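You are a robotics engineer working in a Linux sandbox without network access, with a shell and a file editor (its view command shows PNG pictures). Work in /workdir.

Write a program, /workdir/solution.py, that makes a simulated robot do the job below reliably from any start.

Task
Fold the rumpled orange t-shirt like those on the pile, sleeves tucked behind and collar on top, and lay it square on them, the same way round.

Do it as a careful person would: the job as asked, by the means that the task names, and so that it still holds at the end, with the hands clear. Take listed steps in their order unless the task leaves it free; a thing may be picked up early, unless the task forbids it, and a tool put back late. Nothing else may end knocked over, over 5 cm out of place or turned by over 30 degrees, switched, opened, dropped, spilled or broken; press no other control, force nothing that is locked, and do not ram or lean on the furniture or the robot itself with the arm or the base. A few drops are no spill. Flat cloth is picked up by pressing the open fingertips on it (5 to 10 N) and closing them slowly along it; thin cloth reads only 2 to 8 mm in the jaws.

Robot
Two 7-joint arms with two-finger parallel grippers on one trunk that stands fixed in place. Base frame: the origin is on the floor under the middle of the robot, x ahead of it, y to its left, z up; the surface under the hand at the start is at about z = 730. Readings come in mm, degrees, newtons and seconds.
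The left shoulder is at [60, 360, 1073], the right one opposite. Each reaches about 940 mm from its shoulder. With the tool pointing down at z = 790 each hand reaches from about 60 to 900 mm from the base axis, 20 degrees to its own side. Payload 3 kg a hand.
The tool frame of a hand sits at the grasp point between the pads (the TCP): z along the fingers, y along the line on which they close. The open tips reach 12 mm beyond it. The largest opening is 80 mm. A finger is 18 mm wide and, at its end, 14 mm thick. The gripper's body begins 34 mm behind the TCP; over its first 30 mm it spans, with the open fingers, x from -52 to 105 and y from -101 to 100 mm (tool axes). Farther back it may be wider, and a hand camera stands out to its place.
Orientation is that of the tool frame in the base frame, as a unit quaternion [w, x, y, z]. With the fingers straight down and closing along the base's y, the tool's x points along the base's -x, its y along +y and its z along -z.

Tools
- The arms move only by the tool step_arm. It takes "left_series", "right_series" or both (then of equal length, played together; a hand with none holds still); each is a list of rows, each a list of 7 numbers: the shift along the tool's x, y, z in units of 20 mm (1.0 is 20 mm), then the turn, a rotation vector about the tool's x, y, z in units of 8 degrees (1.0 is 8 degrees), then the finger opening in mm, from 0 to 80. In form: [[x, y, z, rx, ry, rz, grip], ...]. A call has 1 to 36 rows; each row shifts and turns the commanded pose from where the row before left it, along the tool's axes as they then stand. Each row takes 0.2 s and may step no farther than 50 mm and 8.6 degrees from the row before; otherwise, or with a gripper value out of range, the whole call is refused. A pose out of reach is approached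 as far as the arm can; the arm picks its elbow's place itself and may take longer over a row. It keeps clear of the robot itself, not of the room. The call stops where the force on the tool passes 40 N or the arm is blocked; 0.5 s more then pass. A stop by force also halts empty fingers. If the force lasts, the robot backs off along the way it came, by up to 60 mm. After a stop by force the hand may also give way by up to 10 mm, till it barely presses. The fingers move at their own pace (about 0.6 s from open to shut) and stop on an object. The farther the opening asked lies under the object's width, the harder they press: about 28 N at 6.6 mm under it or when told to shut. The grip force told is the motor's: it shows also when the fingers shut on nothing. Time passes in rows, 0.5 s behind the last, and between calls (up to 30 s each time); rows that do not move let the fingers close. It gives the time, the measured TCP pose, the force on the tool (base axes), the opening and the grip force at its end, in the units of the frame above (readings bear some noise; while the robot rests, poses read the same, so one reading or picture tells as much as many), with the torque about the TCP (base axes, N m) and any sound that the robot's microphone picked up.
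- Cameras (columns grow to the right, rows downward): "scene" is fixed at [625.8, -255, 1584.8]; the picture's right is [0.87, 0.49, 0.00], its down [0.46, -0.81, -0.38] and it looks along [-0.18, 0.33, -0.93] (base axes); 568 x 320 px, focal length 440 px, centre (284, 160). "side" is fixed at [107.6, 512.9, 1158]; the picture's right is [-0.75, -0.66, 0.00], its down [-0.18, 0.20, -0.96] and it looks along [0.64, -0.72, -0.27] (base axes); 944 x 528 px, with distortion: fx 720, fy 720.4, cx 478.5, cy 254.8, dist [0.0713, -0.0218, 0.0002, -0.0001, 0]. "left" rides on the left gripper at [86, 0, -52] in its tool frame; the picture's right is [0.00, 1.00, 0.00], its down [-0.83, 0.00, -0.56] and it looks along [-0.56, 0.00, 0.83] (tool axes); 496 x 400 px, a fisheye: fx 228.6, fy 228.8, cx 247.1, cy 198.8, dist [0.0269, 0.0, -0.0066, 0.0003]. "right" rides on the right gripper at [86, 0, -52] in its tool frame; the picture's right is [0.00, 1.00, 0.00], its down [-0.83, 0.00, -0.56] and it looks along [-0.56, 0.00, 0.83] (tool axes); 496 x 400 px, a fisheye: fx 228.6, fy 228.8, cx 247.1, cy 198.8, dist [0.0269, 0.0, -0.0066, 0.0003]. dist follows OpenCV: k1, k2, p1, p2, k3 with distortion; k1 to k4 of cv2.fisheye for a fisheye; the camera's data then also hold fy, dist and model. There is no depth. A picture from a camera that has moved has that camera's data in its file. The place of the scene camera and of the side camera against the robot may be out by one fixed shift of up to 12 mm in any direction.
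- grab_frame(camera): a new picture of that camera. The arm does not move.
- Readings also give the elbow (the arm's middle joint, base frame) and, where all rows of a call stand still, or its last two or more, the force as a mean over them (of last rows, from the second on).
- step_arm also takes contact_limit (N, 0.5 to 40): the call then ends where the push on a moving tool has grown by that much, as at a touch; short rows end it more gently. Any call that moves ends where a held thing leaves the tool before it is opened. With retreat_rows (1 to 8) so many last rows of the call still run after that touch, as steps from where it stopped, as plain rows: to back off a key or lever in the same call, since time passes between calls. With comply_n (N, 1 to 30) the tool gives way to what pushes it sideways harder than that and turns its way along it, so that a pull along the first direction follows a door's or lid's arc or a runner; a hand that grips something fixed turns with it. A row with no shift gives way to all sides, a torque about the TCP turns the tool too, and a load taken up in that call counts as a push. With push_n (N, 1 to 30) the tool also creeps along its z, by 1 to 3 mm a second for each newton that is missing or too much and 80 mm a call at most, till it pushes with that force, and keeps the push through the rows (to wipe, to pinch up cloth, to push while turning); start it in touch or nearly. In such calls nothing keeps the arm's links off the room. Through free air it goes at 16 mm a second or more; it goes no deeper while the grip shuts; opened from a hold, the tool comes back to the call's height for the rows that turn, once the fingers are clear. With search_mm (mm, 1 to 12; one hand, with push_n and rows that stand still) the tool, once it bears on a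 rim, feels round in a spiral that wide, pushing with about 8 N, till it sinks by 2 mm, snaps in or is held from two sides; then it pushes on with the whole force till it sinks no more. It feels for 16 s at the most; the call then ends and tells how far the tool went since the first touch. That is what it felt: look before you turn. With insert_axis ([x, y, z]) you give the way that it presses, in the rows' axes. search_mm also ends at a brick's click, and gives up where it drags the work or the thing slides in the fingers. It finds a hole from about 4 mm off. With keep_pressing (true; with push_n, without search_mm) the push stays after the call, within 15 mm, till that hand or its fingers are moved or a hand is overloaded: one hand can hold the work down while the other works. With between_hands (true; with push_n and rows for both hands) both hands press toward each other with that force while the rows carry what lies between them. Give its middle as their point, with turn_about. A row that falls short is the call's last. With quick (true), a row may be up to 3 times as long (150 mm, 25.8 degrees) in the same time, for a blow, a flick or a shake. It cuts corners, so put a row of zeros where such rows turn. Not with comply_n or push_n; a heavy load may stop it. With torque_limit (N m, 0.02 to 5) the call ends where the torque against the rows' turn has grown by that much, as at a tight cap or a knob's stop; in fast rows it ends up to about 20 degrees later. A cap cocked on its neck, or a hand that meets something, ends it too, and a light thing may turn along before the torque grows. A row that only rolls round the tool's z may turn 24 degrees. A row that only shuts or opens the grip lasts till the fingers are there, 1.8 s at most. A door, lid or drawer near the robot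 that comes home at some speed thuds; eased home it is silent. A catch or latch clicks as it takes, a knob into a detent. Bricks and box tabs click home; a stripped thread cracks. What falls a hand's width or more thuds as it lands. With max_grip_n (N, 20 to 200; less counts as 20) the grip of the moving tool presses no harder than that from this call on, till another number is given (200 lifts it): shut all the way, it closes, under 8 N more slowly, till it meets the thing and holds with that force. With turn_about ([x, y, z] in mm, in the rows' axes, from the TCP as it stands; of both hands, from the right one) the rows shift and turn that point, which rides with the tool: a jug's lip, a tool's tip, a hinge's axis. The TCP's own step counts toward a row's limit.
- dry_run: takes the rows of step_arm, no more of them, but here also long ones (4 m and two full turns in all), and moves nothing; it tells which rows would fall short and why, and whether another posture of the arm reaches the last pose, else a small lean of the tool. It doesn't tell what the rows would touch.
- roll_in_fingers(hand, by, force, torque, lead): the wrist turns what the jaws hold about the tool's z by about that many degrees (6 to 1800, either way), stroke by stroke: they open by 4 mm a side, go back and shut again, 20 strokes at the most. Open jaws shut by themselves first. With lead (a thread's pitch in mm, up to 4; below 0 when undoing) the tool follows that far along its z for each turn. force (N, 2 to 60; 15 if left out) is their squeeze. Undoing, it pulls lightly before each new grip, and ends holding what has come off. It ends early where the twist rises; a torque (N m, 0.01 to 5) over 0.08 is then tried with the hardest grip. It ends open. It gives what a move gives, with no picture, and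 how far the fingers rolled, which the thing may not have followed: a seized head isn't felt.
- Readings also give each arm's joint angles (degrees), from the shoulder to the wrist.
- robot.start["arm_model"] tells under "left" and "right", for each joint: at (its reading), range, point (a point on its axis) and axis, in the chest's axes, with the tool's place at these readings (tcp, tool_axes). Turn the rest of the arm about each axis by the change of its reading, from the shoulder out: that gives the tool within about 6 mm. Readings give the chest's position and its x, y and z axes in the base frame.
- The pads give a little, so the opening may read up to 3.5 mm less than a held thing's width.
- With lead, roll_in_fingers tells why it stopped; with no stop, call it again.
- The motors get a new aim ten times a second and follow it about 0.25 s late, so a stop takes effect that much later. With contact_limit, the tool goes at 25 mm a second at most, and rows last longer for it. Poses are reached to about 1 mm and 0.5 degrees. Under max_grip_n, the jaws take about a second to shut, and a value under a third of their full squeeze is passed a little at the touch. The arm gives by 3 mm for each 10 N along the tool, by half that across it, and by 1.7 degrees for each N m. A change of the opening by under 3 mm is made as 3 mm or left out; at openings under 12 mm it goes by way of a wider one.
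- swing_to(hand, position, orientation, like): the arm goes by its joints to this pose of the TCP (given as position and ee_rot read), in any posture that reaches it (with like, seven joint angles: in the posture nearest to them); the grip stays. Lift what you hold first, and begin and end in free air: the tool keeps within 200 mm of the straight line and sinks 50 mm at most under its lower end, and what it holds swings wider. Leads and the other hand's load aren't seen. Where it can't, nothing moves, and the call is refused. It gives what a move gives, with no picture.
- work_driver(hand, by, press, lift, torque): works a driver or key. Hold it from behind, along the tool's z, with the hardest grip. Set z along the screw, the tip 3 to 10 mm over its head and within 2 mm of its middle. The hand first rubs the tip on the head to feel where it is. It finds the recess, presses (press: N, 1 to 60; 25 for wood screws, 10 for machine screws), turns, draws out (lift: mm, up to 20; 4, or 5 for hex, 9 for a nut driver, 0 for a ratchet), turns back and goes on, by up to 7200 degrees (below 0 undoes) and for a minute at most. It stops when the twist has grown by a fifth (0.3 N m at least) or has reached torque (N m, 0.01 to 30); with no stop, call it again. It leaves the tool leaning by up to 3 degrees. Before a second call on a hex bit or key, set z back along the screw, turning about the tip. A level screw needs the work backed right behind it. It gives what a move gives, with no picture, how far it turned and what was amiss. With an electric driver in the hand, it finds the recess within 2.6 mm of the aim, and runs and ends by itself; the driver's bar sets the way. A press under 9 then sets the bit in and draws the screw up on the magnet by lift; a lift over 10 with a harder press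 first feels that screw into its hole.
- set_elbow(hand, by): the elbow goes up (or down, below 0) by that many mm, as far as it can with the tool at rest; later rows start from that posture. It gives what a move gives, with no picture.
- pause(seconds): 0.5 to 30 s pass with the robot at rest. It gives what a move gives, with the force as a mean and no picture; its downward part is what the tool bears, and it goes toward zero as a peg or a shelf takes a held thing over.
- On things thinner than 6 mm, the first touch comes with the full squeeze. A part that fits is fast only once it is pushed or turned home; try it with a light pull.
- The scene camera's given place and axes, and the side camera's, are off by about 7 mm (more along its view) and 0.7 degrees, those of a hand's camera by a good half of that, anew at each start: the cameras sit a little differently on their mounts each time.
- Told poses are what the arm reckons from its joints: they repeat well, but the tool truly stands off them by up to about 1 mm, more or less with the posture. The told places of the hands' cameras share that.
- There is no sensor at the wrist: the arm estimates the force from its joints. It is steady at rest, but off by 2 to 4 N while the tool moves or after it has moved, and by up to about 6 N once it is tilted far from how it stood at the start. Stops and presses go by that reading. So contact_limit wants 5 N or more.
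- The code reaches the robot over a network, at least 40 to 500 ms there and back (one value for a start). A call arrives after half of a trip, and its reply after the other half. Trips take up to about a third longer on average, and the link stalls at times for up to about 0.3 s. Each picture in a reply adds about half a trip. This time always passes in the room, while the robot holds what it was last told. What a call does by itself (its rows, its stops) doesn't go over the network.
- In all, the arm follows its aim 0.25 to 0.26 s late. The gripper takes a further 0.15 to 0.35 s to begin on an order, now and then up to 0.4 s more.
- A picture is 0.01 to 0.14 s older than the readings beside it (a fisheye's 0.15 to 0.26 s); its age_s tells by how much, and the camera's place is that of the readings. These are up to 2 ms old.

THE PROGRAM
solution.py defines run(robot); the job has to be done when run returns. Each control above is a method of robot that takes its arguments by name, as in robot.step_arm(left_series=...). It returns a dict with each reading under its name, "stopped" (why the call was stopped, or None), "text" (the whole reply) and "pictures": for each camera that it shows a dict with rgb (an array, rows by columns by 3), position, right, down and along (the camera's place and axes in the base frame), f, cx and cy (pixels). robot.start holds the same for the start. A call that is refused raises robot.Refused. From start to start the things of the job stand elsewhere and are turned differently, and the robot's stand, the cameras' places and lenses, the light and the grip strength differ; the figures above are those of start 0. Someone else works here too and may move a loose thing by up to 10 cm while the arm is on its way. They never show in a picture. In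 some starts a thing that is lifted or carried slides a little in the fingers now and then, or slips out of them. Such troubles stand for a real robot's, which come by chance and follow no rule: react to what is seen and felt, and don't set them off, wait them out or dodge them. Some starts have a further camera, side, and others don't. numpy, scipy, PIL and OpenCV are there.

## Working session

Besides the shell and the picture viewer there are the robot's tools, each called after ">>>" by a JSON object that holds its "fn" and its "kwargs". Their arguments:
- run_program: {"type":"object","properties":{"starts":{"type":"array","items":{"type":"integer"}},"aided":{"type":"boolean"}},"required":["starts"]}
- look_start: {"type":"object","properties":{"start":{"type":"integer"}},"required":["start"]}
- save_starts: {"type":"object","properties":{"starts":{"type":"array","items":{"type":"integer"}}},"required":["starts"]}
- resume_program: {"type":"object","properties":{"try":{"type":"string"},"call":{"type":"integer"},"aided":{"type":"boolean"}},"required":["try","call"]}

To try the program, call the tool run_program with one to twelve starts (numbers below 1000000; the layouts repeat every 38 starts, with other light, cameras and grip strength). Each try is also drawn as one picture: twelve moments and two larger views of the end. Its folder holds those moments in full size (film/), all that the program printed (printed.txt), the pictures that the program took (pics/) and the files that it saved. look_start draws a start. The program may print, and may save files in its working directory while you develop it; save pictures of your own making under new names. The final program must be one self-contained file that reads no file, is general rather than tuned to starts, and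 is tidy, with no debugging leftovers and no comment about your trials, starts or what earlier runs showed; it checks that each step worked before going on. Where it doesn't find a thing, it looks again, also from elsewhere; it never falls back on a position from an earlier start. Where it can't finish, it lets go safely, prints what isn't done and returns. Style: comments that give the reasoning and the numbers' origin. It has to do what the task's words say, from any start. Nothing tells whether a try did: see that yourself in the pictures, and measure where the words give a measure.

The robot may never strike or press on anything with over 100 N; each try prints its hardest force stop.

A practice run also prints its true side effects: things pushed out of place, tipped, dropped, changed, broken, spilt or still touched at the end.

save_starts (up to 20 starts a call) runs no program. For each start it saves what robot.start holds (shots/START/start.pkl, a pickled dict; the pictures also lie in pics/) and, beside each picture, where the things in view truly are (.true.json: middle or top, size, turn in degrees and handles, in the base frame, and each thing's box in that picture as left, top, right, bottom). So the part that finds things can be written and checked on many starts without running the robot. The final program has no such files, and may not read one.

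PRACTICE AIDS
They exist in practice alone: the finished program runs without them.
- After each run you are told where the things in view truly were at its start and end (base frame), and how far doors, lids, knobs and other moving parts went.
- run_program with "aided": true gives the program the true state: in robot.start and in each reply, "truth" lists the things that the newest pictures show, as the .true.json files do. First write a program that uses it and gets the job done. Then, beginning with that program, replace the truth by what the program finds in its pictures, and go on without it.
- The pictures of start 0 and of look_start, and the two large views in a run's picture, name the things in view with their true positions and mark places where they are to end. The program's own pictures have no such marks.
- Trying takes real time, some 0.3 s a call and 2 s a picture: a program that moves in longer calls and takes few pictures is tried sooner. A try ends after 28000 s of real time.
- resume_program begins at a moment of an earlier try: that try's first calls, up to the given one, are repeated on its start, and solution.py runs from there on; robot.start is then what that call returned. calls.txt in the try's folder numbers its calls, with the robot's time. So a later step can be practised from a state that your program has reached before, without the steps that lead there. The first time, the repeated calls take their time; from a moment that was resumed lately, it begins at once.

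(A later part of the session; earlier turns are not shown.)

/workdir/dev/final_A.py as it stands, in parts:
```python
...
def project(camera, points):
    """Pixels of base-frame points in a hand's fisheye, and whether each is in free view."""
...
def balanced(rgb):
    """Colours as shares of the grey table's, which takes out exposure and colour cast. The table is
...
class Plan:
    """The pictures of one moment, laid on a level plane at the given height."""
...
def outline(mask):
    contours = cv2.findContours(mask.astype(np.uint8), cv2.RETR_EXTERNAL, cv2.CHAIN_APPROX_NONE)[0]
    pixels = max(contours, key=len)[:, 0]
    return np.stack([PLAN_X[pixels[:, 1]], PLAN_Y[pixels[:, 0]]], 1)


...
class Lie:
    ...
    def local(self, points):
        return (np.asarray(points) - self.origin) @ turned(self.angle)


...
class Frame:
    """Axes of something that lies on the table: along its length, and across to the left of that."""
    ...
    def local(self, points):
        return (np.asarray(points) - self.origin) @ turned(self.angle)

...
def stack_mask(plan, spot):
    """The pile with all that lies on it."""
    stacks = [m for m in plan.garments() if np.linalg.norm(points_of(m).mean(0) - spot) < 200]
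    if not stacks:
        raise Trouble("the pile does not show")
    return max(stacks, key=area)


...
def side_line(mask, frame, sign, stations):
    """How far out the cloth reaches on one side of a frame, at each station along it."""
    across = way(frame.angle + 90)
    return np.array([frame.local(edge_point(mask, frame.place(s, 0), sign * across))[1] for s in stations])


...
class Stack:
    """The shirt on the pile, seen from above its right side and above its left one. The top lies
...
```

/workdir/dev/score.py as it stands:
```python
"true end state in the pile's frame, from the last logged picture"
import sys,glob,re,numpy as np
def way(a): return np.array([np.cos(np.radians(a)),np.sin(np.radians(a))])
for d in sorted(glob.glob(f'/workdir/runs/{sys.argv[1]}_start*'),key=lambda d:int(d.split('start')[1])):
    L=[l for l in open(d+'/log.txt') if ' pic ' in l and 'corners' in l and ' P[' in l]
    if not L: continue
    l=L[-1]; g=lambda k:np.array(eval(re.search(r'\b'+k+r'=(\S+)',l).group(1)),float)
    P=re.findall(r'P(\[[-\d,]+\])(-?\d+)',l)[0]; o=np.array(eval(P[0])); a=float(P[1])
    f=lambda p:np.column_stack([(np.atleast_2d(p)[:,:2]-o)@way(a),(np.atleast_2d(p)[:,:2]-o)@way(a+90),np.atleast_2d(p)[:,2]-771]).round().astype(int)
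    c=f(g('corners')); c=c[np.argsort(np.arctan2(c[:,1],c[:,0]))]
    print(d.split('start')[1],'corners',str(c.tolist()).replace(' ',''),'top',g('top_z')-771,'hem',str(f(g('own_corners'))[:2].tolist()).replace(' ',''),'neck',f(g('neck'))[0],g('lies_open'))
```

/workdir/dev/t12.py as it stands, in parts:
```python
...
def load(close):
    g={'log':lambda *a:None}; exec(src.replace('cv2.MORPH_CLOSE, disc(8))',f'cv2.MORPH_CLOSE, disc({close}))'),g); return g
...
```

```bash
cd /workdir; sed -n 1130,1385p solution.py; cat dev/zoom.py
```

```text
                end = max(strip.local(edge_point(mask, strip.place(collar - 120, t), strip.along))[0]
                          for t in range(-70, 71, 7))
                if abs(end - collar) > 90:
                    raise Trouble("the collar is not where it was drawn to")
            land = end - opening + 9    # the cloth that was gathered in the pinches lies beyond them
            self.follow([at(end - 150, 160), at(land - 25, 85, 8, -1), at(land, 38, 14, -1)], pace=22, ease=2)
            self.release(HANDS, 60)
            # The open fingers brush that cloth out toward the collar.
            self.follow([at(land + 10, 42, 0, -1), at(land + 60, 38, 0, -1)], pace=15)
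            self.part()

        arms.perform(act, elbow=0.5)
        return strip.place(collar, 0)[1] - PILE_SIZE[0] / 2

    # ------------------------------------------------------------ laying it on the pile

    def carry(self, packet):
        """The packet lies face down. Lifted by its fold, it hangs with the collar lowest, and is turned
        and brought over the pile's far edge."""
        angle = packet.angle - 180
        pile = Frame(self.pile.place(0, -2), self.pile.angle)   # the left hand leans more, and pinches farther in
        half = packet.widths[0] / 2 - 14                        # at the corners, or they would droop
        start, skew = far_end(packet.mask, packet, half)
        free = packet.length / 2 - start - 38                   # the pinches gather the first 38 mm
        lifted, over, turn = packet.place(start + 44, 0), pile.place(124, 0), wrap(pile.angle - angle)

        def hanging(middle, z, facing):
            return abreast(middle, z + free, facing, 0, half + 1, 0, skew)

        def act():
            self.pinch_abreast(abreast(packet.place(start + 14, 0), TABLE + 17, angle, -6, half, skew), 48, TABLE + 8)
            self.follow([hanging(lifted, TABLE + 40, angle)]
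                        + [hanging(lifted + k * (over - lifted), PILE_TOP + 45, angle + k * turn)
                           for k in np.linspace(0, 1, 7)], pace=30, ease=2, wait=4)
            self.lay_down(pile, free, half + 1, skew)

        self.carried = self.fresh = True
        self.arms.perform(act, elbow=0.5)

    def lay_down(self, pile, free, half, skew):
        """The collar comes down at the pile's far edge, and the hands draw the fold to its near edge.
        Free is the length that hangs below the fingers, and skew how much more of it under the left hand."""
        end = 97 - free                 # the collar is dragged 25 mm from where it touches, and so lies flat

        def at(s, z, roll, hanging=0):
            return abreast(pile.place(s, 0), PILE_TOP + z, pile.angle, roll, half, (hanging - 1) * skew, hanging * skew)

        self.follow([at(124, free + 22, 0, 1), at(end + 14, 44, 12), at(end, 33, 14)], pace=20, ease=1)
        self.release(HANDS, 60)
        self.stacked = self.arms.script is None
        # The pinches leave ridges standing; the open fingers roll them out over the fold.
        self.follow([at(end - 10, 48, 0), at(end - 60, 39, 0)], pace=15)
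        self.part()

    def lay_again(self, stack):
        """Lift the shirt by the corners of its fold, so that it hangs smooth, and lay it down anew."""
        pile = self.pile
        right, left = (side_line(stack.mask, pile, sign, [-90, 70]) for sign in (-1, 1))
        # On one side the outline is the pile's own, so it shows only half of how far the shoulders are off.
        fold, shoulders = (left + right) / 2 + [0, stack.neck[1] / 2]
        own = Frame(pile.place(0, fold + 0.45 * (shoulders - fold)), pile.angle + heading([200, shoulders - fold]))
        half = (left - right)[0] / 2 - 15
        start, skew = far_end(stack.mask, own, half)
        start = max(start, -128)        # over the pile's edge there is nothing to press the cloth on
        free = stack.neck[0] + 12 - start - 45      # to the collar's tips, less what the pinches gather

        def act():
            grip = abreast(own.place(start + 16, 0), PILE_TOP + 17, own.angle, 0, half, skew)
            self.pinch_abreast(grip, 48, PILE_TOP, least=2.5, feel=4)
            self.follow([abreast(pile.place(s, 0), PILE_TOP + z, pile.angle, 0, half + 1, 0, -skew)
                         for s, z in ((start + 66, 150), (70, free + 20), (124, free + 45))], pace=25, ease=2, wait=4)
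            self.lay_down(pile, free, half + 1, -skew)

        self.arms.perform(act, elbow=0.5)

    def look_at_stack(self):
        self.park("left")
        cameras = [self.over_pile(spot) for spot in (self.pile.origin, self.pile.place(60, 105) + [0, 83])]
        return Stack(cameras, self.pile)

    def check_stack(self, leeway=1.0):
        """A shirt that has just come down with a blemish is laid once more. Each time makes it wider,
        so after that only unfolding it helps."""
        fresh, self.fresh, self.stacked = self.fresh, False, False
        stack = self.look_at_stack()
        if fresh and stack.blemished:
            self.lay_again(stack)
            self.stacked = False
            stack = self.look_at_stack()
        if stack.share > leeway:
            raise Trouble("the shirt is not neat: " + stack.fault)
        self.stacked = True

    # ------------------------------------------------------------ sliding the pile

    def stroke(self, pile, side, distance, tilt):
        """A shove from the side that lies that many degrees round from the pile's collar: the better
        hand for it, the mm of reach that it lacks, its first and last place, and the pile after it.
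        The fingertips pass just over the table, so as to take both shirts along; at a corner, where
        they push on two sides, at the height of the lower one's middle."""
        outward = way(pile.angle + side)
        touch = pile.origin + outward * (SIDES[side][0] + TIP * np.sin(np.radians(tilt)))
        height = TABLE + TIP + (12 if side % 90 else 2.5 + tilt / 15)
        places = np.column_stack([touch + np.outer([30, -distance], outward), [height] * 2])
        fingers = attitude(heading(-outward), tilt, 0.0)[:, 2]
        lack = {h: -ease_of_reach(h, places, fingers).min() for h in HANDS}
        # Farther over than 200 mm, or less near the robot, the left forearm meets the trunk.
        lack["left"] += 1 + max(np.max(-places[:, 1] - np.minimum(0.8 * places[:, 0], 200)), 0)
        # A lean makes up for 50 mm; leaning more, the hand's body meets the pile.
        lack = {h: lack[h] + 5 * max(lack[h] - 50, 0) for h in HANDS}
        hand = min(lack, key=lack.get)
        return hand, lack[hand], places, Frame(pile.origin - distance * outward, pile.angle)

    def after(self, legs):
        return Frame(self.pile.origin - sum(d * way(self.pile.angle + side) for side, d in legs), self.pile.angle)

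    def route(self, choices, fault, tilt):
        """The cheapest of those lists of shoves; fault rates where the pile ends, in mm. A mm of that
        costs as much as 20 of sliding, and a mm out of reach or too near the table's edge as much as 10."""
        best = (np.inf, None)
        rated = ((20 * fault(self.after(legs)) + sum(d + 70 for _, d in legs), legs) for legs in choices)
        for cost, legs in sorted(rated):
            if cost >= best[0]:
                break
            pile = self.pile
            for leg in legs:
                _, lack, _, pile = self.stroke(pile, *leg, tilt)
                cost += 10 * (lack + max(self.near + 70 - pile.origin[0], 0))
            best = min(best, (cost, legs))
        return best[1]

    def shove(self, side, distance, tilt=0.0):
        """Slide the pile with both open fingertips; a corner goes between them. Gives where the pile
        should be then. It turns to lie against both, so the hand steers it toward its old heading."""
        arms = self.arms
        hand, _, (first, last), after = self.stroke(self.pile, side, distance, tilt)
        push = unit(last - first)[:2]
        steer = np.clip(self.home.angle - self.pile.angle, -5, 5)
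        yaw = wrap(heading(push), -45 * OUT[hand], 180) - SIDES[side][1] + steer
        above = dict(xy=first[:2], z=TABLE + 200, yaw=yaw, pitch=tilt * np.sign(way(yaw) @ push), roll=0, grip=80)

        def act():
            arms.move({hand: [above, dict(z=TABLE + 75)]}, pace=30, ease=1)
            arms.move({hand: [dict(z=first[2])]}, pace=10)
            arms.move({hand: [dict(xy=last[:2])]}, pace=12, ease=1)
            arms.move({hand: [dict(xy=last[:2] - 25 * push, z=last[2] + 10), dict(z=TABLE + 200)]})

        if hand == "left":
            self.park("right")
        try:
            arms.perform(act, [hand])
        except Trouble:
            # The hand backs off; the next picture shows how far the pile got.
            arms.move({hand: [dict(xy=arms.at(hand)[:2] - 15 * push, z=arms.at(hand)[2] + 15), dict(z=TABLE + 200)]})
        if hand == "left":
            self.park("left")
        return after.origin

    def way_in(self, packet_y):
        """The shoves that slide the pile as little as is needed for both hands to work over it."""
        shoves = [(side, d) for side in SIDES for d in range(40, 300, 20)]
        choices = [[]] + [[a] for a in shoves] + [[a, b] for a in shoves for b in shoves if a[0] != b[0]]

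        def fault(pile):
            left, right = pile.place(-90, 80), pile.place(-90, -85)     # where the hands let go
            along, across = pile.local(self.pile.origin)
            back = max(radius("right", pile.place(-160, t)) for t in (0, across)) if along > 18 else np.inf
            front = radius("right", pile.place(160, 0)) if along < -18 else 0.0
            missing = [radius("left", pile.place(124, 89)) - 910,       # the left hand reaches the far corner
                       295 - radius("right", right),                    # the right one the near corner,
                       335 - back, front - 690,                         # and, leaning, the side for the way back
                       (left - right) @ unit(SHOULDER["right"][:2] - right) - 95,   # the left is not in its way
                       pile.leftmost() + 80 - packet_y,                 # a hand fits between pile and packet
                       self.near + 100 - pile.origin[0]]                # the pile stays on the table
            slack = 15.0 * np.any(pile.origin != self.pile.origin)      # a shove is good to about that
            return np.sum(np.maximum(np.add(missing, slack), 0))

        return self.route(choices, fault, 0.0)

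    def bring_pile(self, packet):
        self.park("left")
        self.locate_pile(self.pile.origin)
        for _ in range(4):
            legs = self.way_in(points_of(packet.mask)[:, 1].min())
            if not legs:
                return
            self.home = self.home or self.pile
            self.locate_pile(self.shove(*legs[0]))

    def return_pile(self):
        """Slide the pile back to within 18 mm of where it stood; 50 are allowed. The fingers lean by
        15 degrees, so that they pass under what hangs over its edge."""
        if self.home is None:
            return

        def fault(pile):
            distance = np.linalg.norm(pile.origin - self.home.origin)
            return max(distance - 18, 0) + 5 * max(distance - 35, 0)

        self.park("left")
        seen = self.stack_outline(self.pile.origin)
        bias, twist = self.pile.origin - seen.origin, self.pile.angle - seen.angle
        for _ in range(7):
            along, across = self.pile.local(self.home.origin)
            a, b = (180 if along > 0 else 0, abs(along)), (90 if across < 0 else -90, abs(across))
            legs = self.route([[], [a], [b], [a, b], [b, a]], fault, 15.0)
            if not legs:
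                break
            self.pile = Frame(self.shove(*legs[0], 15.0), self.pile.angle)
            seen = self.stack_outline(self.pile.origin)
            self.pile = Frame(seen.origin + bias, seen.angle + twist)
        if np.linalg.norm(self.pile.origin - self.home.origin) > 40:
            raise Trouble("the pile does not slide back to its place")
        self.home = None

    # ------------------------------------------------------------ all of it

    def work(self):
        if not self.stacked:
            shirt, tip = self.find_shirt()
            if self.home is not None and self.pile.origin[1] > self.home.origin[1]:
                self.return_pile()      # it stands where the open shirt needs the room
                shirt, tip = self.find_shirt()
            self.open_up(shirt, tip)
            self.fold_far_side(self.fold_near_side())
            y = self.fold_in_half(self.folded(self.yc, LENGTH - 14))    # the folded hem lies a little short
            self.bring_pile(self.folded(y, PILE_SIZE[0] - 2))
            self.carry(self.folded(y, PILE_SIZE[0] - 2))
        self.check_stack()
        if self.home is not None:
            self.return_pile()
            self.check_stack(1.3)       # the pile's place is known less well now


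ATTEMPTS = 12
PATIENCE = 2400.0                       # s after which no attempt is begun; a whole one takes 300 to 600


def run(robot):
    job = Job(robot)
    for _ in range(ATTEMPTS):
        try:
            job.work()
            print("The shirt lies folded on the pile.")
            return
        except (Trouble, ValueError) as trouble:        # the latter from an outline so odd that a fit has no points
            print("Setback:", trouble)
            job.let_go()
        if job.arms.now["t"] > PATIENCE:
            break
    with contextlib.suppress(Trouble):
        job.return_pile()
    if not job.stacked:
        print("Not done: the shirt does not lie folded on the pile.")
    if job.home is not None:
        print("Not done: the pile is not back in its place.")
"zoomed plan views from saved cameras: zoom.py NCOLS x0 x1 y0 y1 z scale pkls..."
import sys,glob,pickle,numpy as np,cv2
src=open('/workdir/src/a_motion.py').read()+open('/workdir/src/b_vision.py').read()+open('/workdir/src/b2_shape.py').read()+open('/workdir/src/b3_finding.py').read()
log=lambda *a:None
exec(src)
def ortho(cams,x0,x1,y0,y1,z,s,grid=True):
    X=np.arange(x1,x0,-1/s); Y=np.arange(y1,y0,-1/s)
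    g=np.stack(np.broadcast_arrays(X[:,None],Y[None],z),-1).astype(np.float32)
    tot=0;w=0
    for c in cams:
        u,v,free=project(c,g)
        col=cv2.remap(balanced(c['rgb']),u.astype(np.float32),v.astype(np.float32),cv2.INTER_CUBIC)
        ray=g-c['position']; sh=free*(ray[...,2]**2/np.sum(ray**2,-1))**6
        tot=tot+col*sh[...,None]; w=w+sh
    im=np.clip(tot/np.maximum(w,1e-9)[...,None]*230,0,255).astype(np.uint8)[:,:,::-1].copy()
    if grid:
        for x in np.arange(np.ceil(x0/50)*50,x1,50):
            r=int((x1-x)*s); cv2.line(im,(0,r),(12,r),(0,0,0),1); cv2.putText(im,str(int(x)),(14,r+4),0,0.35,(0,0,0),1)
            for y in np.arange(np.ceil(y0/50)*50,y1,50): cv2.circle(im,(int((y1-y)*s),r),1,(255,0,0),-1)
        for y in np.arange(np.ceil(y0/50)*50,y1,50):
            c=int((y1-y)*s); cv2.putText(im,str(int(y)),(c-12,im.shape[0]-4),0,0.35,(0,0,0),1)
    return im
if __name__=='__main__':
    n=int(sys.argv[1]); x0,x1,y0,y1,z,s=map(float,sys.argv[2:8])
    fs=[f for a in sys.argv[8:] for f in sorted(glob.glob(a))]
    ims=[]
    for f in fs:
        im=ortho(pickle.load(open(f,'rb')),x0,x1,y0,y1,z,s); cv2.putText(im,f[-30:],(40,14),0,0.45,(0,120,0),1); ims.append(im)
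    while len(ims)%n: ims.append(ims[0]*0)
    cv2.imwrite('/workdir/view/a.jpg',np.vstack([np.hstack(ims[i:i+n]) for i in range(0,len(ims),n)]),[1,90])
```

```bash
cd /workdir; cat > dev/ends.py <<'EOF'
"ends.py RUN truth.txt [starts]: the last two pictures of each try in the true frame of the pile"
import sys,glob,json,re,numpy as np,cv2,importlib.util
from PIL import Image
spec=importlib.util.spec_from_file_location('S','/workdir/dev/final_A.py'); S=importlib.util.module_from_spec(spec); spec.loader.exec_module(S)
run=sys.argv[1]
T={}
for l in open(sys.argv[2]):
    v=l.split()
    if v: T[int(v[0])]=list(map(float,v[1:]))
starts=list(map(int,sys.argv[3].split(','))) if len(sys.argv)>3 and sys.argv[3]!='all' else list(T)
def cam(f):
    c=json.load(open(f[:-4]+'.json')); c={k:(np.array(v) if isinstance(v,list) else v) for k,v in c.items()}
    c['rgb']=np.array(Image.open(f).convert('RGB')); return c
sc=float(sys.argv[4]) if len(sys.argv)>4 else 0.9; H=175; ims=[]
for n in starts:
    px,py,yaw=T[n][:3]; fr=S.Frame([px,py],yaw+90)
    fs=sorted(glob.glob(f'/workdir/runs/{run}_start{n}/pics/*_right.png'),key=lambda f:int(f.split('/')[-1].split('_')[0]))[-2:]
    cs=[cam(f) for f in fs]
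    for k,c in enumerate(cs):
        a=np.arange(H,-H,-1/sc); A,B=np.meshgrid(a,a,indexing='ij')
        xy=fr.origin+A[...,None]*fr.along+B[...,None]*fr.across
        g=np.dstack([xy,np.full(A.shape,786.)]).astype(np.float32)
        u,v,_=S.project(c,g)
        im=np.clip(cv2.remap(S.balanced(c['rgb']),u.astype(np.float32),v.astype(np.float32),cv2.INTER_CUBIC)*235,0,255).astype(np.uint8)[:,:,::-1].copy()
        P=lambda s,t:(int(round((H-t)*sc)),int(round((H-s)*sc)))
        for m,col in ((0,(255,255,255)),(25,(255,0,0))):
            cv2.rectangle(im,P(122+m,107.5+m),P(-122-m,-107.5-m),col,1)
        cv2.circle(im,P(*fr.local(T[n][3:5])),3,(0,255,0),-1)
        cv2.putText(im,f'{n} {"RL"[k]}',(4,14),0,0.5,(0,100,0),2); ims.append(im)
    print(n,'neck',fr.local(T[n][3:5]).round(),'middle',fr.local(T[n][5:7]).round(),'hem',fr.local(np.reshape(T[n][7:11],(2,2))).round().tolist(),'pile moved',np.hypot(px-T[n][11],py-T[n][12]).round(), np.hypot(T[n][13]-T[n][15],T[n][14]-T[n][16]).round())
cols=4
while len(ims)%cols: ims.append(ims[0]*0)
cv2.imwrite('/workdir/view/a.jpg',np.vstack([np.hstack(ims[i:i+cols]) for i in range(0,len(ims),cols)]),[1,92])
EOF
cat > dev/t032.txt <<'EOF'
182081 568 -487 -108 666 -523 548 -477 659 -410 626 -583 588 -497 569 -493 584 -503
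714688 744 -323 -116 856 -373 740 -315 853 -297 790 -422 746 -331 748 -325 741 -333
450083 797 -292 -118 907 -336 795 -283 927 -281 830 -424 801 -301 803 -290 795 -303
5769 629 -444 -97 746 -460 614 -436 701 -344 693 -528 631 -445 631 -452 628 -459
231491 749 -347 -118 867 -396 740 -340 851 -294 762 -462 749 -349 751 -348 744 -351
29543 418 -417 -69 517 -372 399 -425 454 -322 529 -497 405 -424 421 -419 407 -428
135196 756 -347 -91 878 -344 749 -346 827 -273 840 -428 763 -345 761 -353 761 -353
127183 672 -262 -108 783 -288 662 -252 800 -204 727 -360 680 -269 674 -268 676 -275
515019 631 -490 -84 743 -479 609 -487 681 -389 719 -581 625 -501 636 -487 628 -506
253826 652 -461 -109 754 -484 632 -449 734 -397 701 -558 668 -465 651 -462 663 -474
653134 389 -193 -101 493 -224 367 -185 438 -97 447 -280 391 -209 388 -204 388 -221
181192 668 -239 -92 790 -236 661 -232 717 -156 747 -304 668 -239 665 -249 665 -249
EOF
python3 dev/ends.py 032 dev/t032.txt 182081,714688,450083,5769,231491,29543 1.0
```

```text
182081 neck [104.  -4.] middle [-22.   3.] hem [[63.0, 101.0], [85.0, -73.0]] pile moved 22.0 18.0
714688 neck [123.   4.] middle [-7.  5.] hem [[87.0, 71.0], [85.0, -69.0]] pile moved 8.0 11.0
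450083 neck [118.  13.] middle [-6.  7.] hem [[110.0, 71.0], [91.0, -101.0]] pile moved 10.0 15.0
5769 neck [118.  -2.] middle [-16.   6.] hem [[59.0, 108.0], [74.0, -76.0]] pile moved 2.0 8.0
231491 neck [127.  12.] middle [-11.   2.] hem [[65.0, 95.0], [65.0, -95.0]] pile moved 2.0 8.0
29543 neck [109.   7.] middle [-21.  -1.] hem [[68.0, 76.0], [75.0, -114.0]] pile moved 15.0 17.0
```

View /workdir/view/a.jpg

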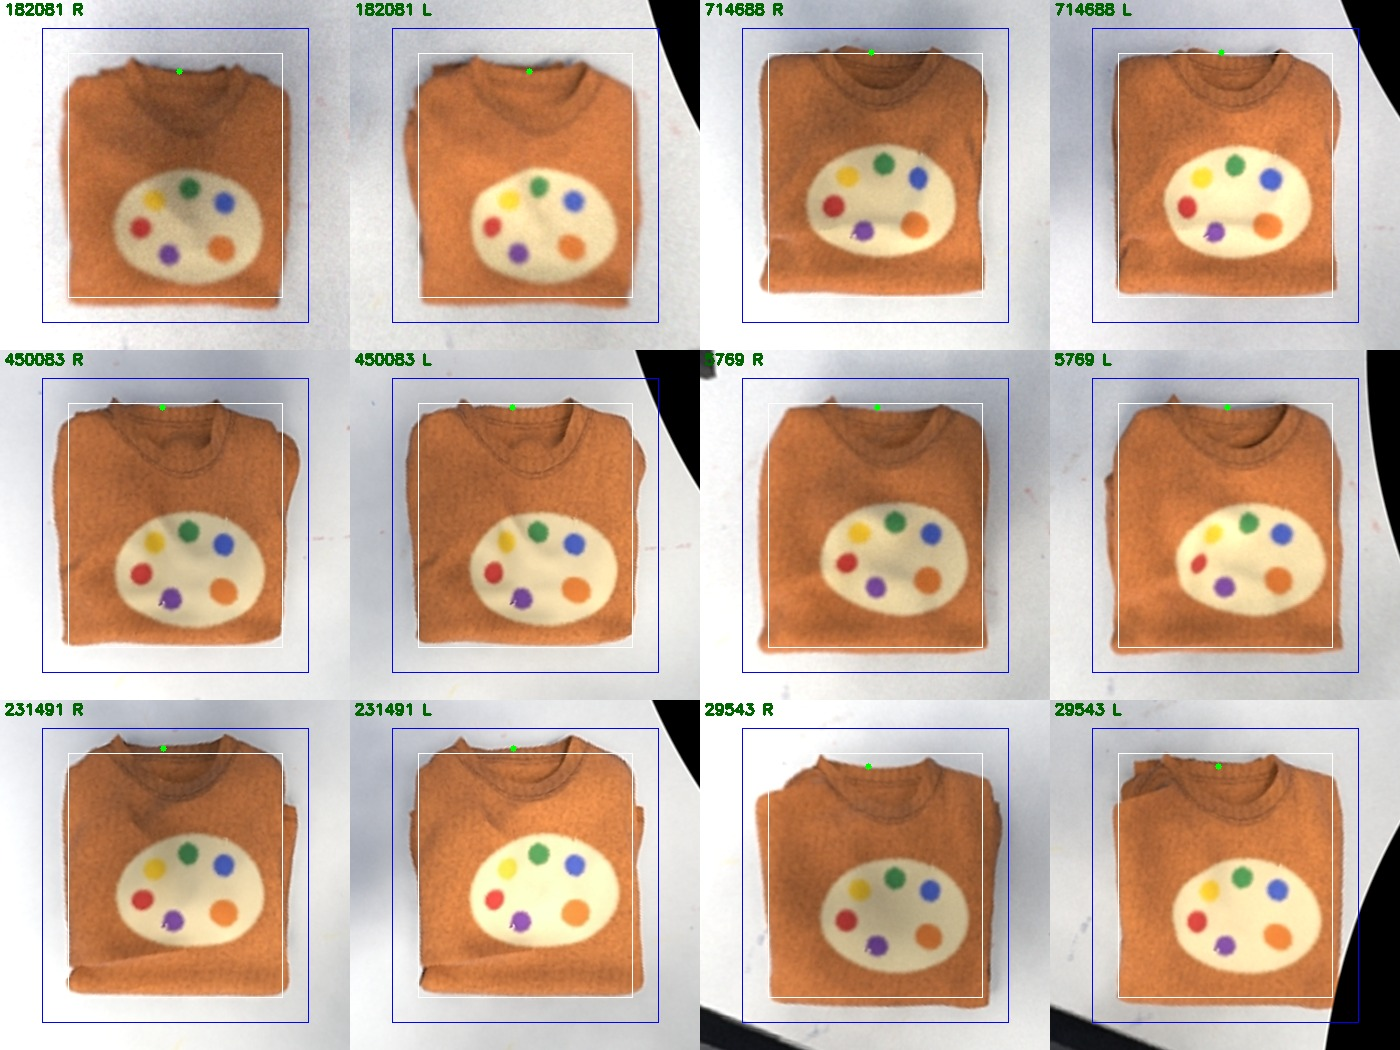

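```bash
cd /workdir; python3 dev/ends.py 032 dev/t032.txt 135196,127183,515019,253826,653134,181192 1.0
```

```text
135196 neck [122.   5.] middle [-7.  1.] hem [[70.0, 75.0], [85.0, -80.0]] pile moved 7.0 0.0
127183 neck [114.  10.] middle [-13.   6.] hem [[104.0, 95.0], [83.0, -76.0]] pile moved 11.0 7.0
515019 neck [113.  -1.] middle [-22.   5.] hem [[60.0, 95.0], [78.0, -100.0]] pile moved 13.0 21.0
253826 neck [104.  11.] middle [-23.   5.] hem [[57.0, 87.0], [78.0, -76.0]] pile moved 16.0 17.0
653134 neck [108. -11.] middle [-23.   4.] hem [[30.0, 104.0], [74.0, -74.0]] pile moved 16.0 17.0
181192 neck [122.   7.] middle [-7.  7.] hem [[46.0, 85.0], [81.0, -62.0]] pile moved 0.0 0.0
```

View /workdir/view/a.jpg

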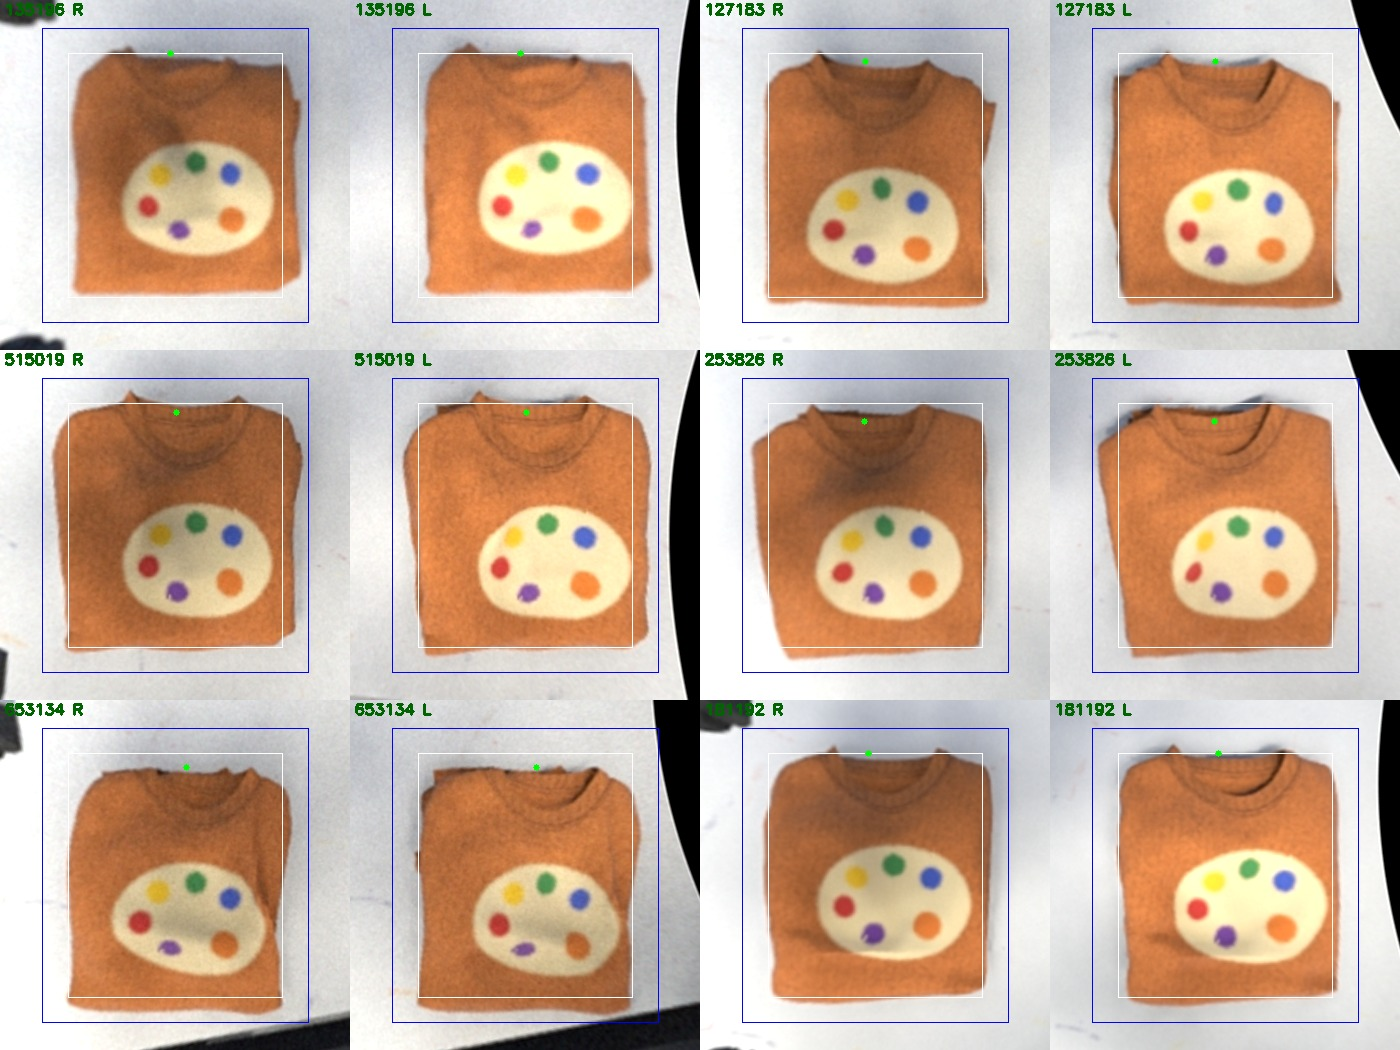

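```bash
cd /workdir; python3 dev/score.py 031; python3 dev/score.py 030 | head -14; ls runs/031_start*/ | head -50; tail -5 runs/031_start*5/log.txt | cut -c1-600
```

```text
0 corners [[-81,722,133],[-88,479,-33],[-179,713,41],[-148,430,-27]] top 254.0 hem [[-97,470,-39],[-108,499,-35]] neck [-158  698  169] 0.2
2 corners [[-219,573,-38],[-362,652,178],[-224,322,-37],[-313,329,-28]] top 252.0 hem [[-243,551,-36],[-268,343,-30]] neck [-273  518   10] 0.26
6 corners [[-130,-114,20],[91,-123,4],[86,107,7],[-123,100,17]] top 45.0 hem [[83,47,15],[71,-95,2]] neck [113  -2   2] 0.31
7 corners [[-84,357,-27],[-333,593,-39],[-564,558,-39],[-304,116,-6]] top 18.0 hem [[-284,349,-38],[-278,148,-4]] neck [-284  557  -39] 0.62
10 corners [[-116,-114,25],[110,-123,3],[109,92,7],[-120,107,12]] top 35.0 hem [[66,87,12],[55,-75,12]] neck [ 99 -12   2] 0.31
12 corners [[-209,717,-32],[-164,463,-11],[-359,687,-21],[-223,403,-10]] top 38.0 hem [[-271,747,-39],[-301,659,-40]] neck [-154  507   -5] 0.26
13 corners [[-107,-95,23],[109,-103,11],[114,106,13],[-110,102,18]] top 39.0 hem [[88,77,6],[87,-77,2]] neck [121  11  -1] 0.28
17 corners [[326,441,-31],[174,358,-29],[232,610,-34],[138,491,-20]] top 35.0 hem [[256,561,-13],[247,596,-39]] neck [270 489 -12] 0.2
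21 corners [[116,488,-29],[97,607,-21],[-84,540,-24],[-68,396,-18]] top 53.0 hem [[46,594,-30],[69,565,-39]] neck [-75 411 -14] 0.19
25 corners [[-89,426,-37],[-338,656,-27],[-515,583,-25],[-296,164,-3]] top 7.0 hem [[-283,177,-4],[-194,472,-14]] neck [-289  624  -39] 0.59
27 corners [[-126,-98,33],[91,-112,17],[86,106,32],[-119,110,17]] top 38.0 hem [[53,113,-14],[79,-87,4]] neck [100  -5   2] 0.3
35 corners [[-116,-115,15],[106,-115,3],[102,93,9],[-128,94,18]] top 34.0 hem [[56,91,9],[60,-70,10]] neck [118  -5   2] 0.31
1 corners [[-116,-101,23],[91,-125,-1],[105,104,1],[-112,108,17]] top 38.0 hem [[102,66,11],[96,-106,1]] neck [118   3   2] 0.3
2 corners [[-388,655,152],[-406,630,207],[-235,359,-28],[-346,333,-30]] top 248.0 hem [[-275,318,-30],[-242,354,-22]] neck [-406  631  198] 0.19
10 corners [[158,344,-39],[13,658,-39],[-223,708,-37],[-159,214,3]] top 11.0 hem [[-146,214,-4],[-1,404,-39]] neck [ 42 606 -39] 0.61
21 corners [[146,430,-30],[130,783,-39],[-68,911,-36],[-213,427,-8]] top 13.0 hem [[25,539,-39],[-175,402,-9]] neck [140 723 -39] 0.69
24 corners [[-104,-117,17],[102,-121,5],[106,83,10],[-118,97,20]] top 38.0 hem [[64,104,0],[66,-94,7]] neck [115  -1   2] 0.3
26 corners [[-119,-106,17],[84,-113,7],[87,109,28],[-141,100,18]] top 41.0 hem [[53,94,7],[82,-65,17]] neck [103  -5   2] 0.3
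28 corners [[-127,-113,9],[84,-120,4],[85,117,18],[-138,102,12]] top 36.0 hem [[54,76,7],[77,-72,2]] neck [102  -6   2] 0.31
31 corners [[-104,-120,24],[106,-110,7],[74,113,3],[-123,86,26]] top 40.0 hem [[81,73,9],[85,-95,11]] neck [119   1   2] 0.29
34 corners [[-115,-102,18],[91,-100,26],[76,121,-1],[-127,93,24]] top 39.0 hem [[78,97,10],[89,-80,2]] neck [109  -4   2] 0.28
35 corners [[-255,600,-38],[-216,352,-39],[-566,562,-23],[-401,148,-3]] top 16.0 hem [[-422,342,-40],[-559,561,-32]] neck [-258  308  -38] 0.5
36 corners [[-105,-110,20],[103,-109,5],[121,88,14],[-113,84,24]] top 40.0 hem [[80,89,15],[87,-71,2]] neck [122 -16  -2] 0.29
37 corners [[-116,-121,27],[90,-118,-8],[90,111,19],[-128,110,6]] top 36.0 hem [[66,89,10],[82,-109,-11]] neck [113   0   2] 0.32
runs/031_start0/:
calls.txt
d01_heap.pkl
d01_heap.png
d02_tail.pkl
d02_tail.png
d03_diag.pkl
d03_diag.png
d04_lie.pkl
d04_lie.png
d05_lie.pkl
d05_lie.png
d06_lie.pkl
d06_lie.png
d07_strip.pkl
d07_strip.png
d08_hem.pkl
d08_hem.png
d09_packet.pkl
d09_packet.png
d10_packet.pkl
d10_packet.png
d11_end.pkl
d11_end.png
d12_side.pkl
d12_side.png
d13_end.pkl
d13_end.png
d14_side.pkl
d14_side.png
d15_heap.pkl
d15_heap.png
d16_heap.pkl
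d16_heap.png
d17_tail.pkl
d17_tail.png
d18_again.pkl
d18_again.png
d19_tail.pkl
d19_tail.png
d20_diag.pkl
d20_diag.png
film
film.png
log.txt
pics
printed.txt
solution.py

runs/031_start10/:tail: option used in invalid context -- 5
```

```bash
cd /workdir; cat > dev/sizes.py <<'EOF'
"sizes.py RUN truth.txt: outline of the stack in the true frame of the pile, each side from the picture above it"
import sys,glob,json,re,numpy as np,cv2,importlib.util
from PIL import Image
spec=importlib.util.spec_from_file_location('S','/workdir/dev/final_A.py'); S=importlib.util.module_from_spec(spec); spec.loader.exec_module(S)
run=sys.argv[1]
T={}
for l in open(sys.argv[2]):
    v=l.split()
    if v: T[int(v[0])]=list(map(float,v[1:]))
def cam(f):
    c=json.load(open(f[:-4]+'.json')); c={k:(np.array(v) if isinstance(v,list) else v) for k,v in c.items()}
    c['rgb']=np.array(Image.open(f).convert('RGB')); return c
np.set_printoptions(linewidth=200)
for n in T:
    px,py,yaw=T[n][:3]; fr=S.Frame([px,py],yaw+90)
    fs=sorted(glob.glob(f'/workdir/runs/{run}_start{n}/pics/*_right.png'),key=lambda f:int(f.split('/')[-1].split('_')[0]))[-2:]
    cs=[cam(f) for f in fs]
    st=np.arange(-100,101,20)
    R,L=(S.stack_mask(S.Plan([c],786.),fr.origin) for c in cs)
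    R2,L2=(S.stack_mask(S.Plan([c],790.),fr.origin) for c in cs)
    l=S.side_line(L,fr,1,st); r=S.side_line(R,fr,-1,st); r2=S.side_line(L2,fr,-1,st); l2=S.side_line(R2,fr,1,st)
    ext=fr.local(S.outline(R))[:,0]
    print(n,'cams',fr.local(cs[0]['position'][:2]).round(),fr.local(cs[1]['position'][:2]).round(),'len',ext.min().round(),ext.max().round(),np.ptp(ext).round())
    print('   left  ',l.round().astype(int),' from R',l2.round().astype(int))
    print('   right ',r.round().astype(int),' from L',r2.round().astype(int))
    print('   width ',(l-r).round().astype(int),'box',round(l.max()-r.min()),'top-only',round(np.minimum(l,l2).max()-np.maximum(r,r2).min()))
    s=S.Stack(cs,fr); print('   own',round(s.share,2),s.fault,s.blemished)
EOF
python3 dev/sizes.py 032 dev/t032.txt; for d in runs/032*; do echo $d $(grep -c . $d/calls.txt) $(grep -i -c "force" $d/calls.txt); done; head -20 runs/032_start29543/calls.txt | cut -c1-200
```

```text
182081 cams [ 27. -75.] [ 64. 107.] len -133.0 114.0 247.0
   left   [102 102 103 106 113 115 120 120 116 108  93]  from R [103 100 103 104 109 109 111 109 107 106  74]
   right  [-106 -108 -109 -111 -113 -113 -113 -113 -112 -110  -74]  from L [-103 -106 -107 -111 -111 -109 -109 -108 -108 -104  -76]
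   width  [208 210 212 217 226 228 233 233 228 218 167] box 233 top-only 222
   own 0.63 something sticks out False
714688 cams [ 40. -72.] [18. 83.] len -119.0 127.0 246.0
   left   [106 107 108 107 108 109 109 111 111 110 108]  from R [111 103 106 107 108 109 109 108 111 112 108]
   right  [-107 -107 -104 -101 -102 -104 -105 -109 -110 -110 -104]  from L [-107 -105 -104 -104 -105 -104 -103 -109 -110 -107  -95]
   width  [213 214 212 208 210 213 214 220 221 220 212] box 221 top-only 221
   own 0.57 its collar is not at the far edge False
450083 cams [ 37. -70.] [-34.  58.] len -118.0 123.0 241.0
   left   [106 108 109 111 110 114 115 117 117 113 108]  from R [107 110 109 113 112 116 118 119 117 113 108]
   right  [-104 -107 -107 -108 -109 -109 -112 -117 -123 -119  -97]  from L [-104 -107 -105 -107 -109 -109 -108 -111 -116 -110  -99]
   width  [210 215 216 219 219 223 227 234 240 232 205] box 240 top-only 233
   own 0.93 something sticks out False
5769 cams [ 13. -81.] [ 65. 106.] len -127.0 125.0 252.0
   left   [109 110 110 114 117 117 118 118 111 105  95]  from R [107 108 110 112 113 113 112 112 109 103  91]
   right  [-110 -107 -107 -108 -106 -107 -111 -112 -112 -110 -103]  from L [-110 -111 -111 -112 -112 -109 -109 -110 -110 -106  -97]
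   width  [219 217 217 222 223 224 229 230 223 215 198] box 230 top-only 223
   own 0.59 its print is pleated False
231491 cams [ 49. -71.] [18. 77.] len -119.0 138.0 257.0
   left   [102 103 104 105 104 106 112 114 113 108 107]  from R [102 103 104 105 105 106 107 107 108 108 105]
   right  [-112 -110 -108 -111 -111 -115 -116 -119 -119 -107 -107]  from L [-114 -112 -111 -111 -110 -108 -109 -113 -115 -106 -103]
   width  [214 213 212 216 215 221 228 233 232 215 214] box 233 top-only 223
   own 0.93 its collar is not at the far edge True
29543 cams [-26. -83.] [ 63. 101.] len -131.0 117.0 248.0
   left   [106 103 102 105 106 107 108 111 111 104  90]  from R [100 101 102 105 106 109 110 113 116 106  73]
   right  [-113 -112 -114 -115 -116 -117 -121 -124 -123 -116  -93]  from L [-105 -108 -111 -112 -112 -113 -112 -113 -113 -109  -93]
   width  [219 215 216 220 222 224 229 235 234 220 183] box 235 top-only 224
   own 0.69 it reaches past the pile's edges False
135196 cams [  2. -90.] [39. 96.] len -117.0 121.0 238.0
   left   [ 96  94  96  97  99 100 100  98  99  97  91]  from R [94 94 94 95 93 94 96 98 99 93 85]
   right  [-121 -123 -121 -120 -118 -118 -117 -119 -122 -116 -110]  from L [-117 -121 -119 -118 -118 -116 -115 -115 -114 -112 -104]
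   width  [217 217 217 217 217 218 217 217 221 213 201] box 223 top-only 220
   own 0.61 it reaches past the pile's edges False
127183 cams [ 22. -81.] [ 55. 104.] len -130.0 119.0 249.0
   left   [103 105 107 112 114 113 110 110 110 111  94]  from R [105 103 103 105 106 106 106 106 104 104  94]
   right  [-109 -109 -108 -108 -106 -106 -110 -113 -116 -105  -73]  from L [-107 -104 -104 -106 -106 -108 -106 -107 -109 -101  -69]
   width  [212 214 215 220 220 219 220 223 226 216 167] box 230 top-only 215
   own 0.67 something sticks out False
515019 cams [  3. -79.] [ 81. 102.] len -124.0 130.0 255.0
   left   [102 107 107 107 111 113 113 117 121 115 103]  from R [104 105 107 109 111 113 115 117 117 115 107]
   right  [-119 -117 -117 -117 -115 -117 -117 -121 -125 -122 -114]  from L [-119 -115 -117 -119 -117 -117 -119 -119 -121 -118 -112]
   width  [221 224 224 224 226 230 230 238 246 237 217] box 246 top-only 238
   own 0.7 it reaches past the pile's edges False
253826 cams [ 31. -74.] [ 68. 108.] len -130.0 118.0 248.0
   left   [ 98 100 104 108 111 116 116 121 124 124  99]  from R [ 96  99 104 108 111 114 114 117 117 116  87]
   right  [-105 -105 -107 -108 -108 -109 -109 -106 -109 -107 -105]  from L [-104 -107 -109 -108 -108 -107 -107 -104 -104 -103 -100]
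   width  [203 205 211 216 219 225 225 227 233 231 204] box 233 top-only 225
   own 0.86 its collar is off the middle True
653134 cams [ 27. -75.] [ 56. 109.] len -137.0 106.0 243.0
   left   [104 102 100 100 102 103 107 103 101 102  90]  from R [100  98  99 102 102 103 103  99  95  86  68]
   right  [-102 -103  -99 -101 -103 -107 -110 -114 -114 -110  -82]  from L [-100 -101 -100  -99 -101 -104 -108 -110 -108 -102  -78]
   width  [206 205 199 201 205 210 217 217 215 212 172] box 221 top-only 213
   own 0.6 it reaches past the pile's edges False
181192 cams [  1. -88.] [60. 99.] len -126.0 123.0 249.0
   left   [ 96  97  97  98 101 104 106 105 104 104  97]  from R [ 98  97 101 102 105 106 106 107 104  98  91]
   right  [-109 -108 -110 -111 -112 -112 -113 -114 -115 -113 -110]  from L [-107 -108 -110 -109 -108 -108 -107 -106 -107 -107 -102]
   width  [205 205 207 209 213 216 219 219 219 217 207] box 221 top-only 216
   own 0.47 its collar is not at the far edge False
runs/032_start127183 162 0
runs/032_start135196 148 0
runs/032_start181192 111 0
runs/032_start182081 176 0
runs/032_start231491 150 0
runs/032_start253826 170 0
runs/032_start29543 162 0
runs/032_start450083 323 0
runs/032_start515019 161 0
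runs/032_start5769 152 0
runs/032_start653134 152 0
runs/032_start714688 150 0
1 1.8 s step_arm
2 2.0 s grab_frame
3 2.2 s grab_frame
4 5.5 s step_arm
5 5.7 s grab_frame
6 5.9 s grab_frame
7 9.4 s step_arm
8 12.3 s step_arm
9 14.1 s step_arm
10 17.2 s step_arm
11 22.7 s step_arm
12 27.1 s step_arm
13 27.3 s grab_frame
14 31.1 s step_arm
15 33.0 s step_arm
16 36.3 s step_arm
17 41.2 s step_arm
18 44.6 s step_arm
19 45.7 s step_arm
20 47.1 s step_arm
```

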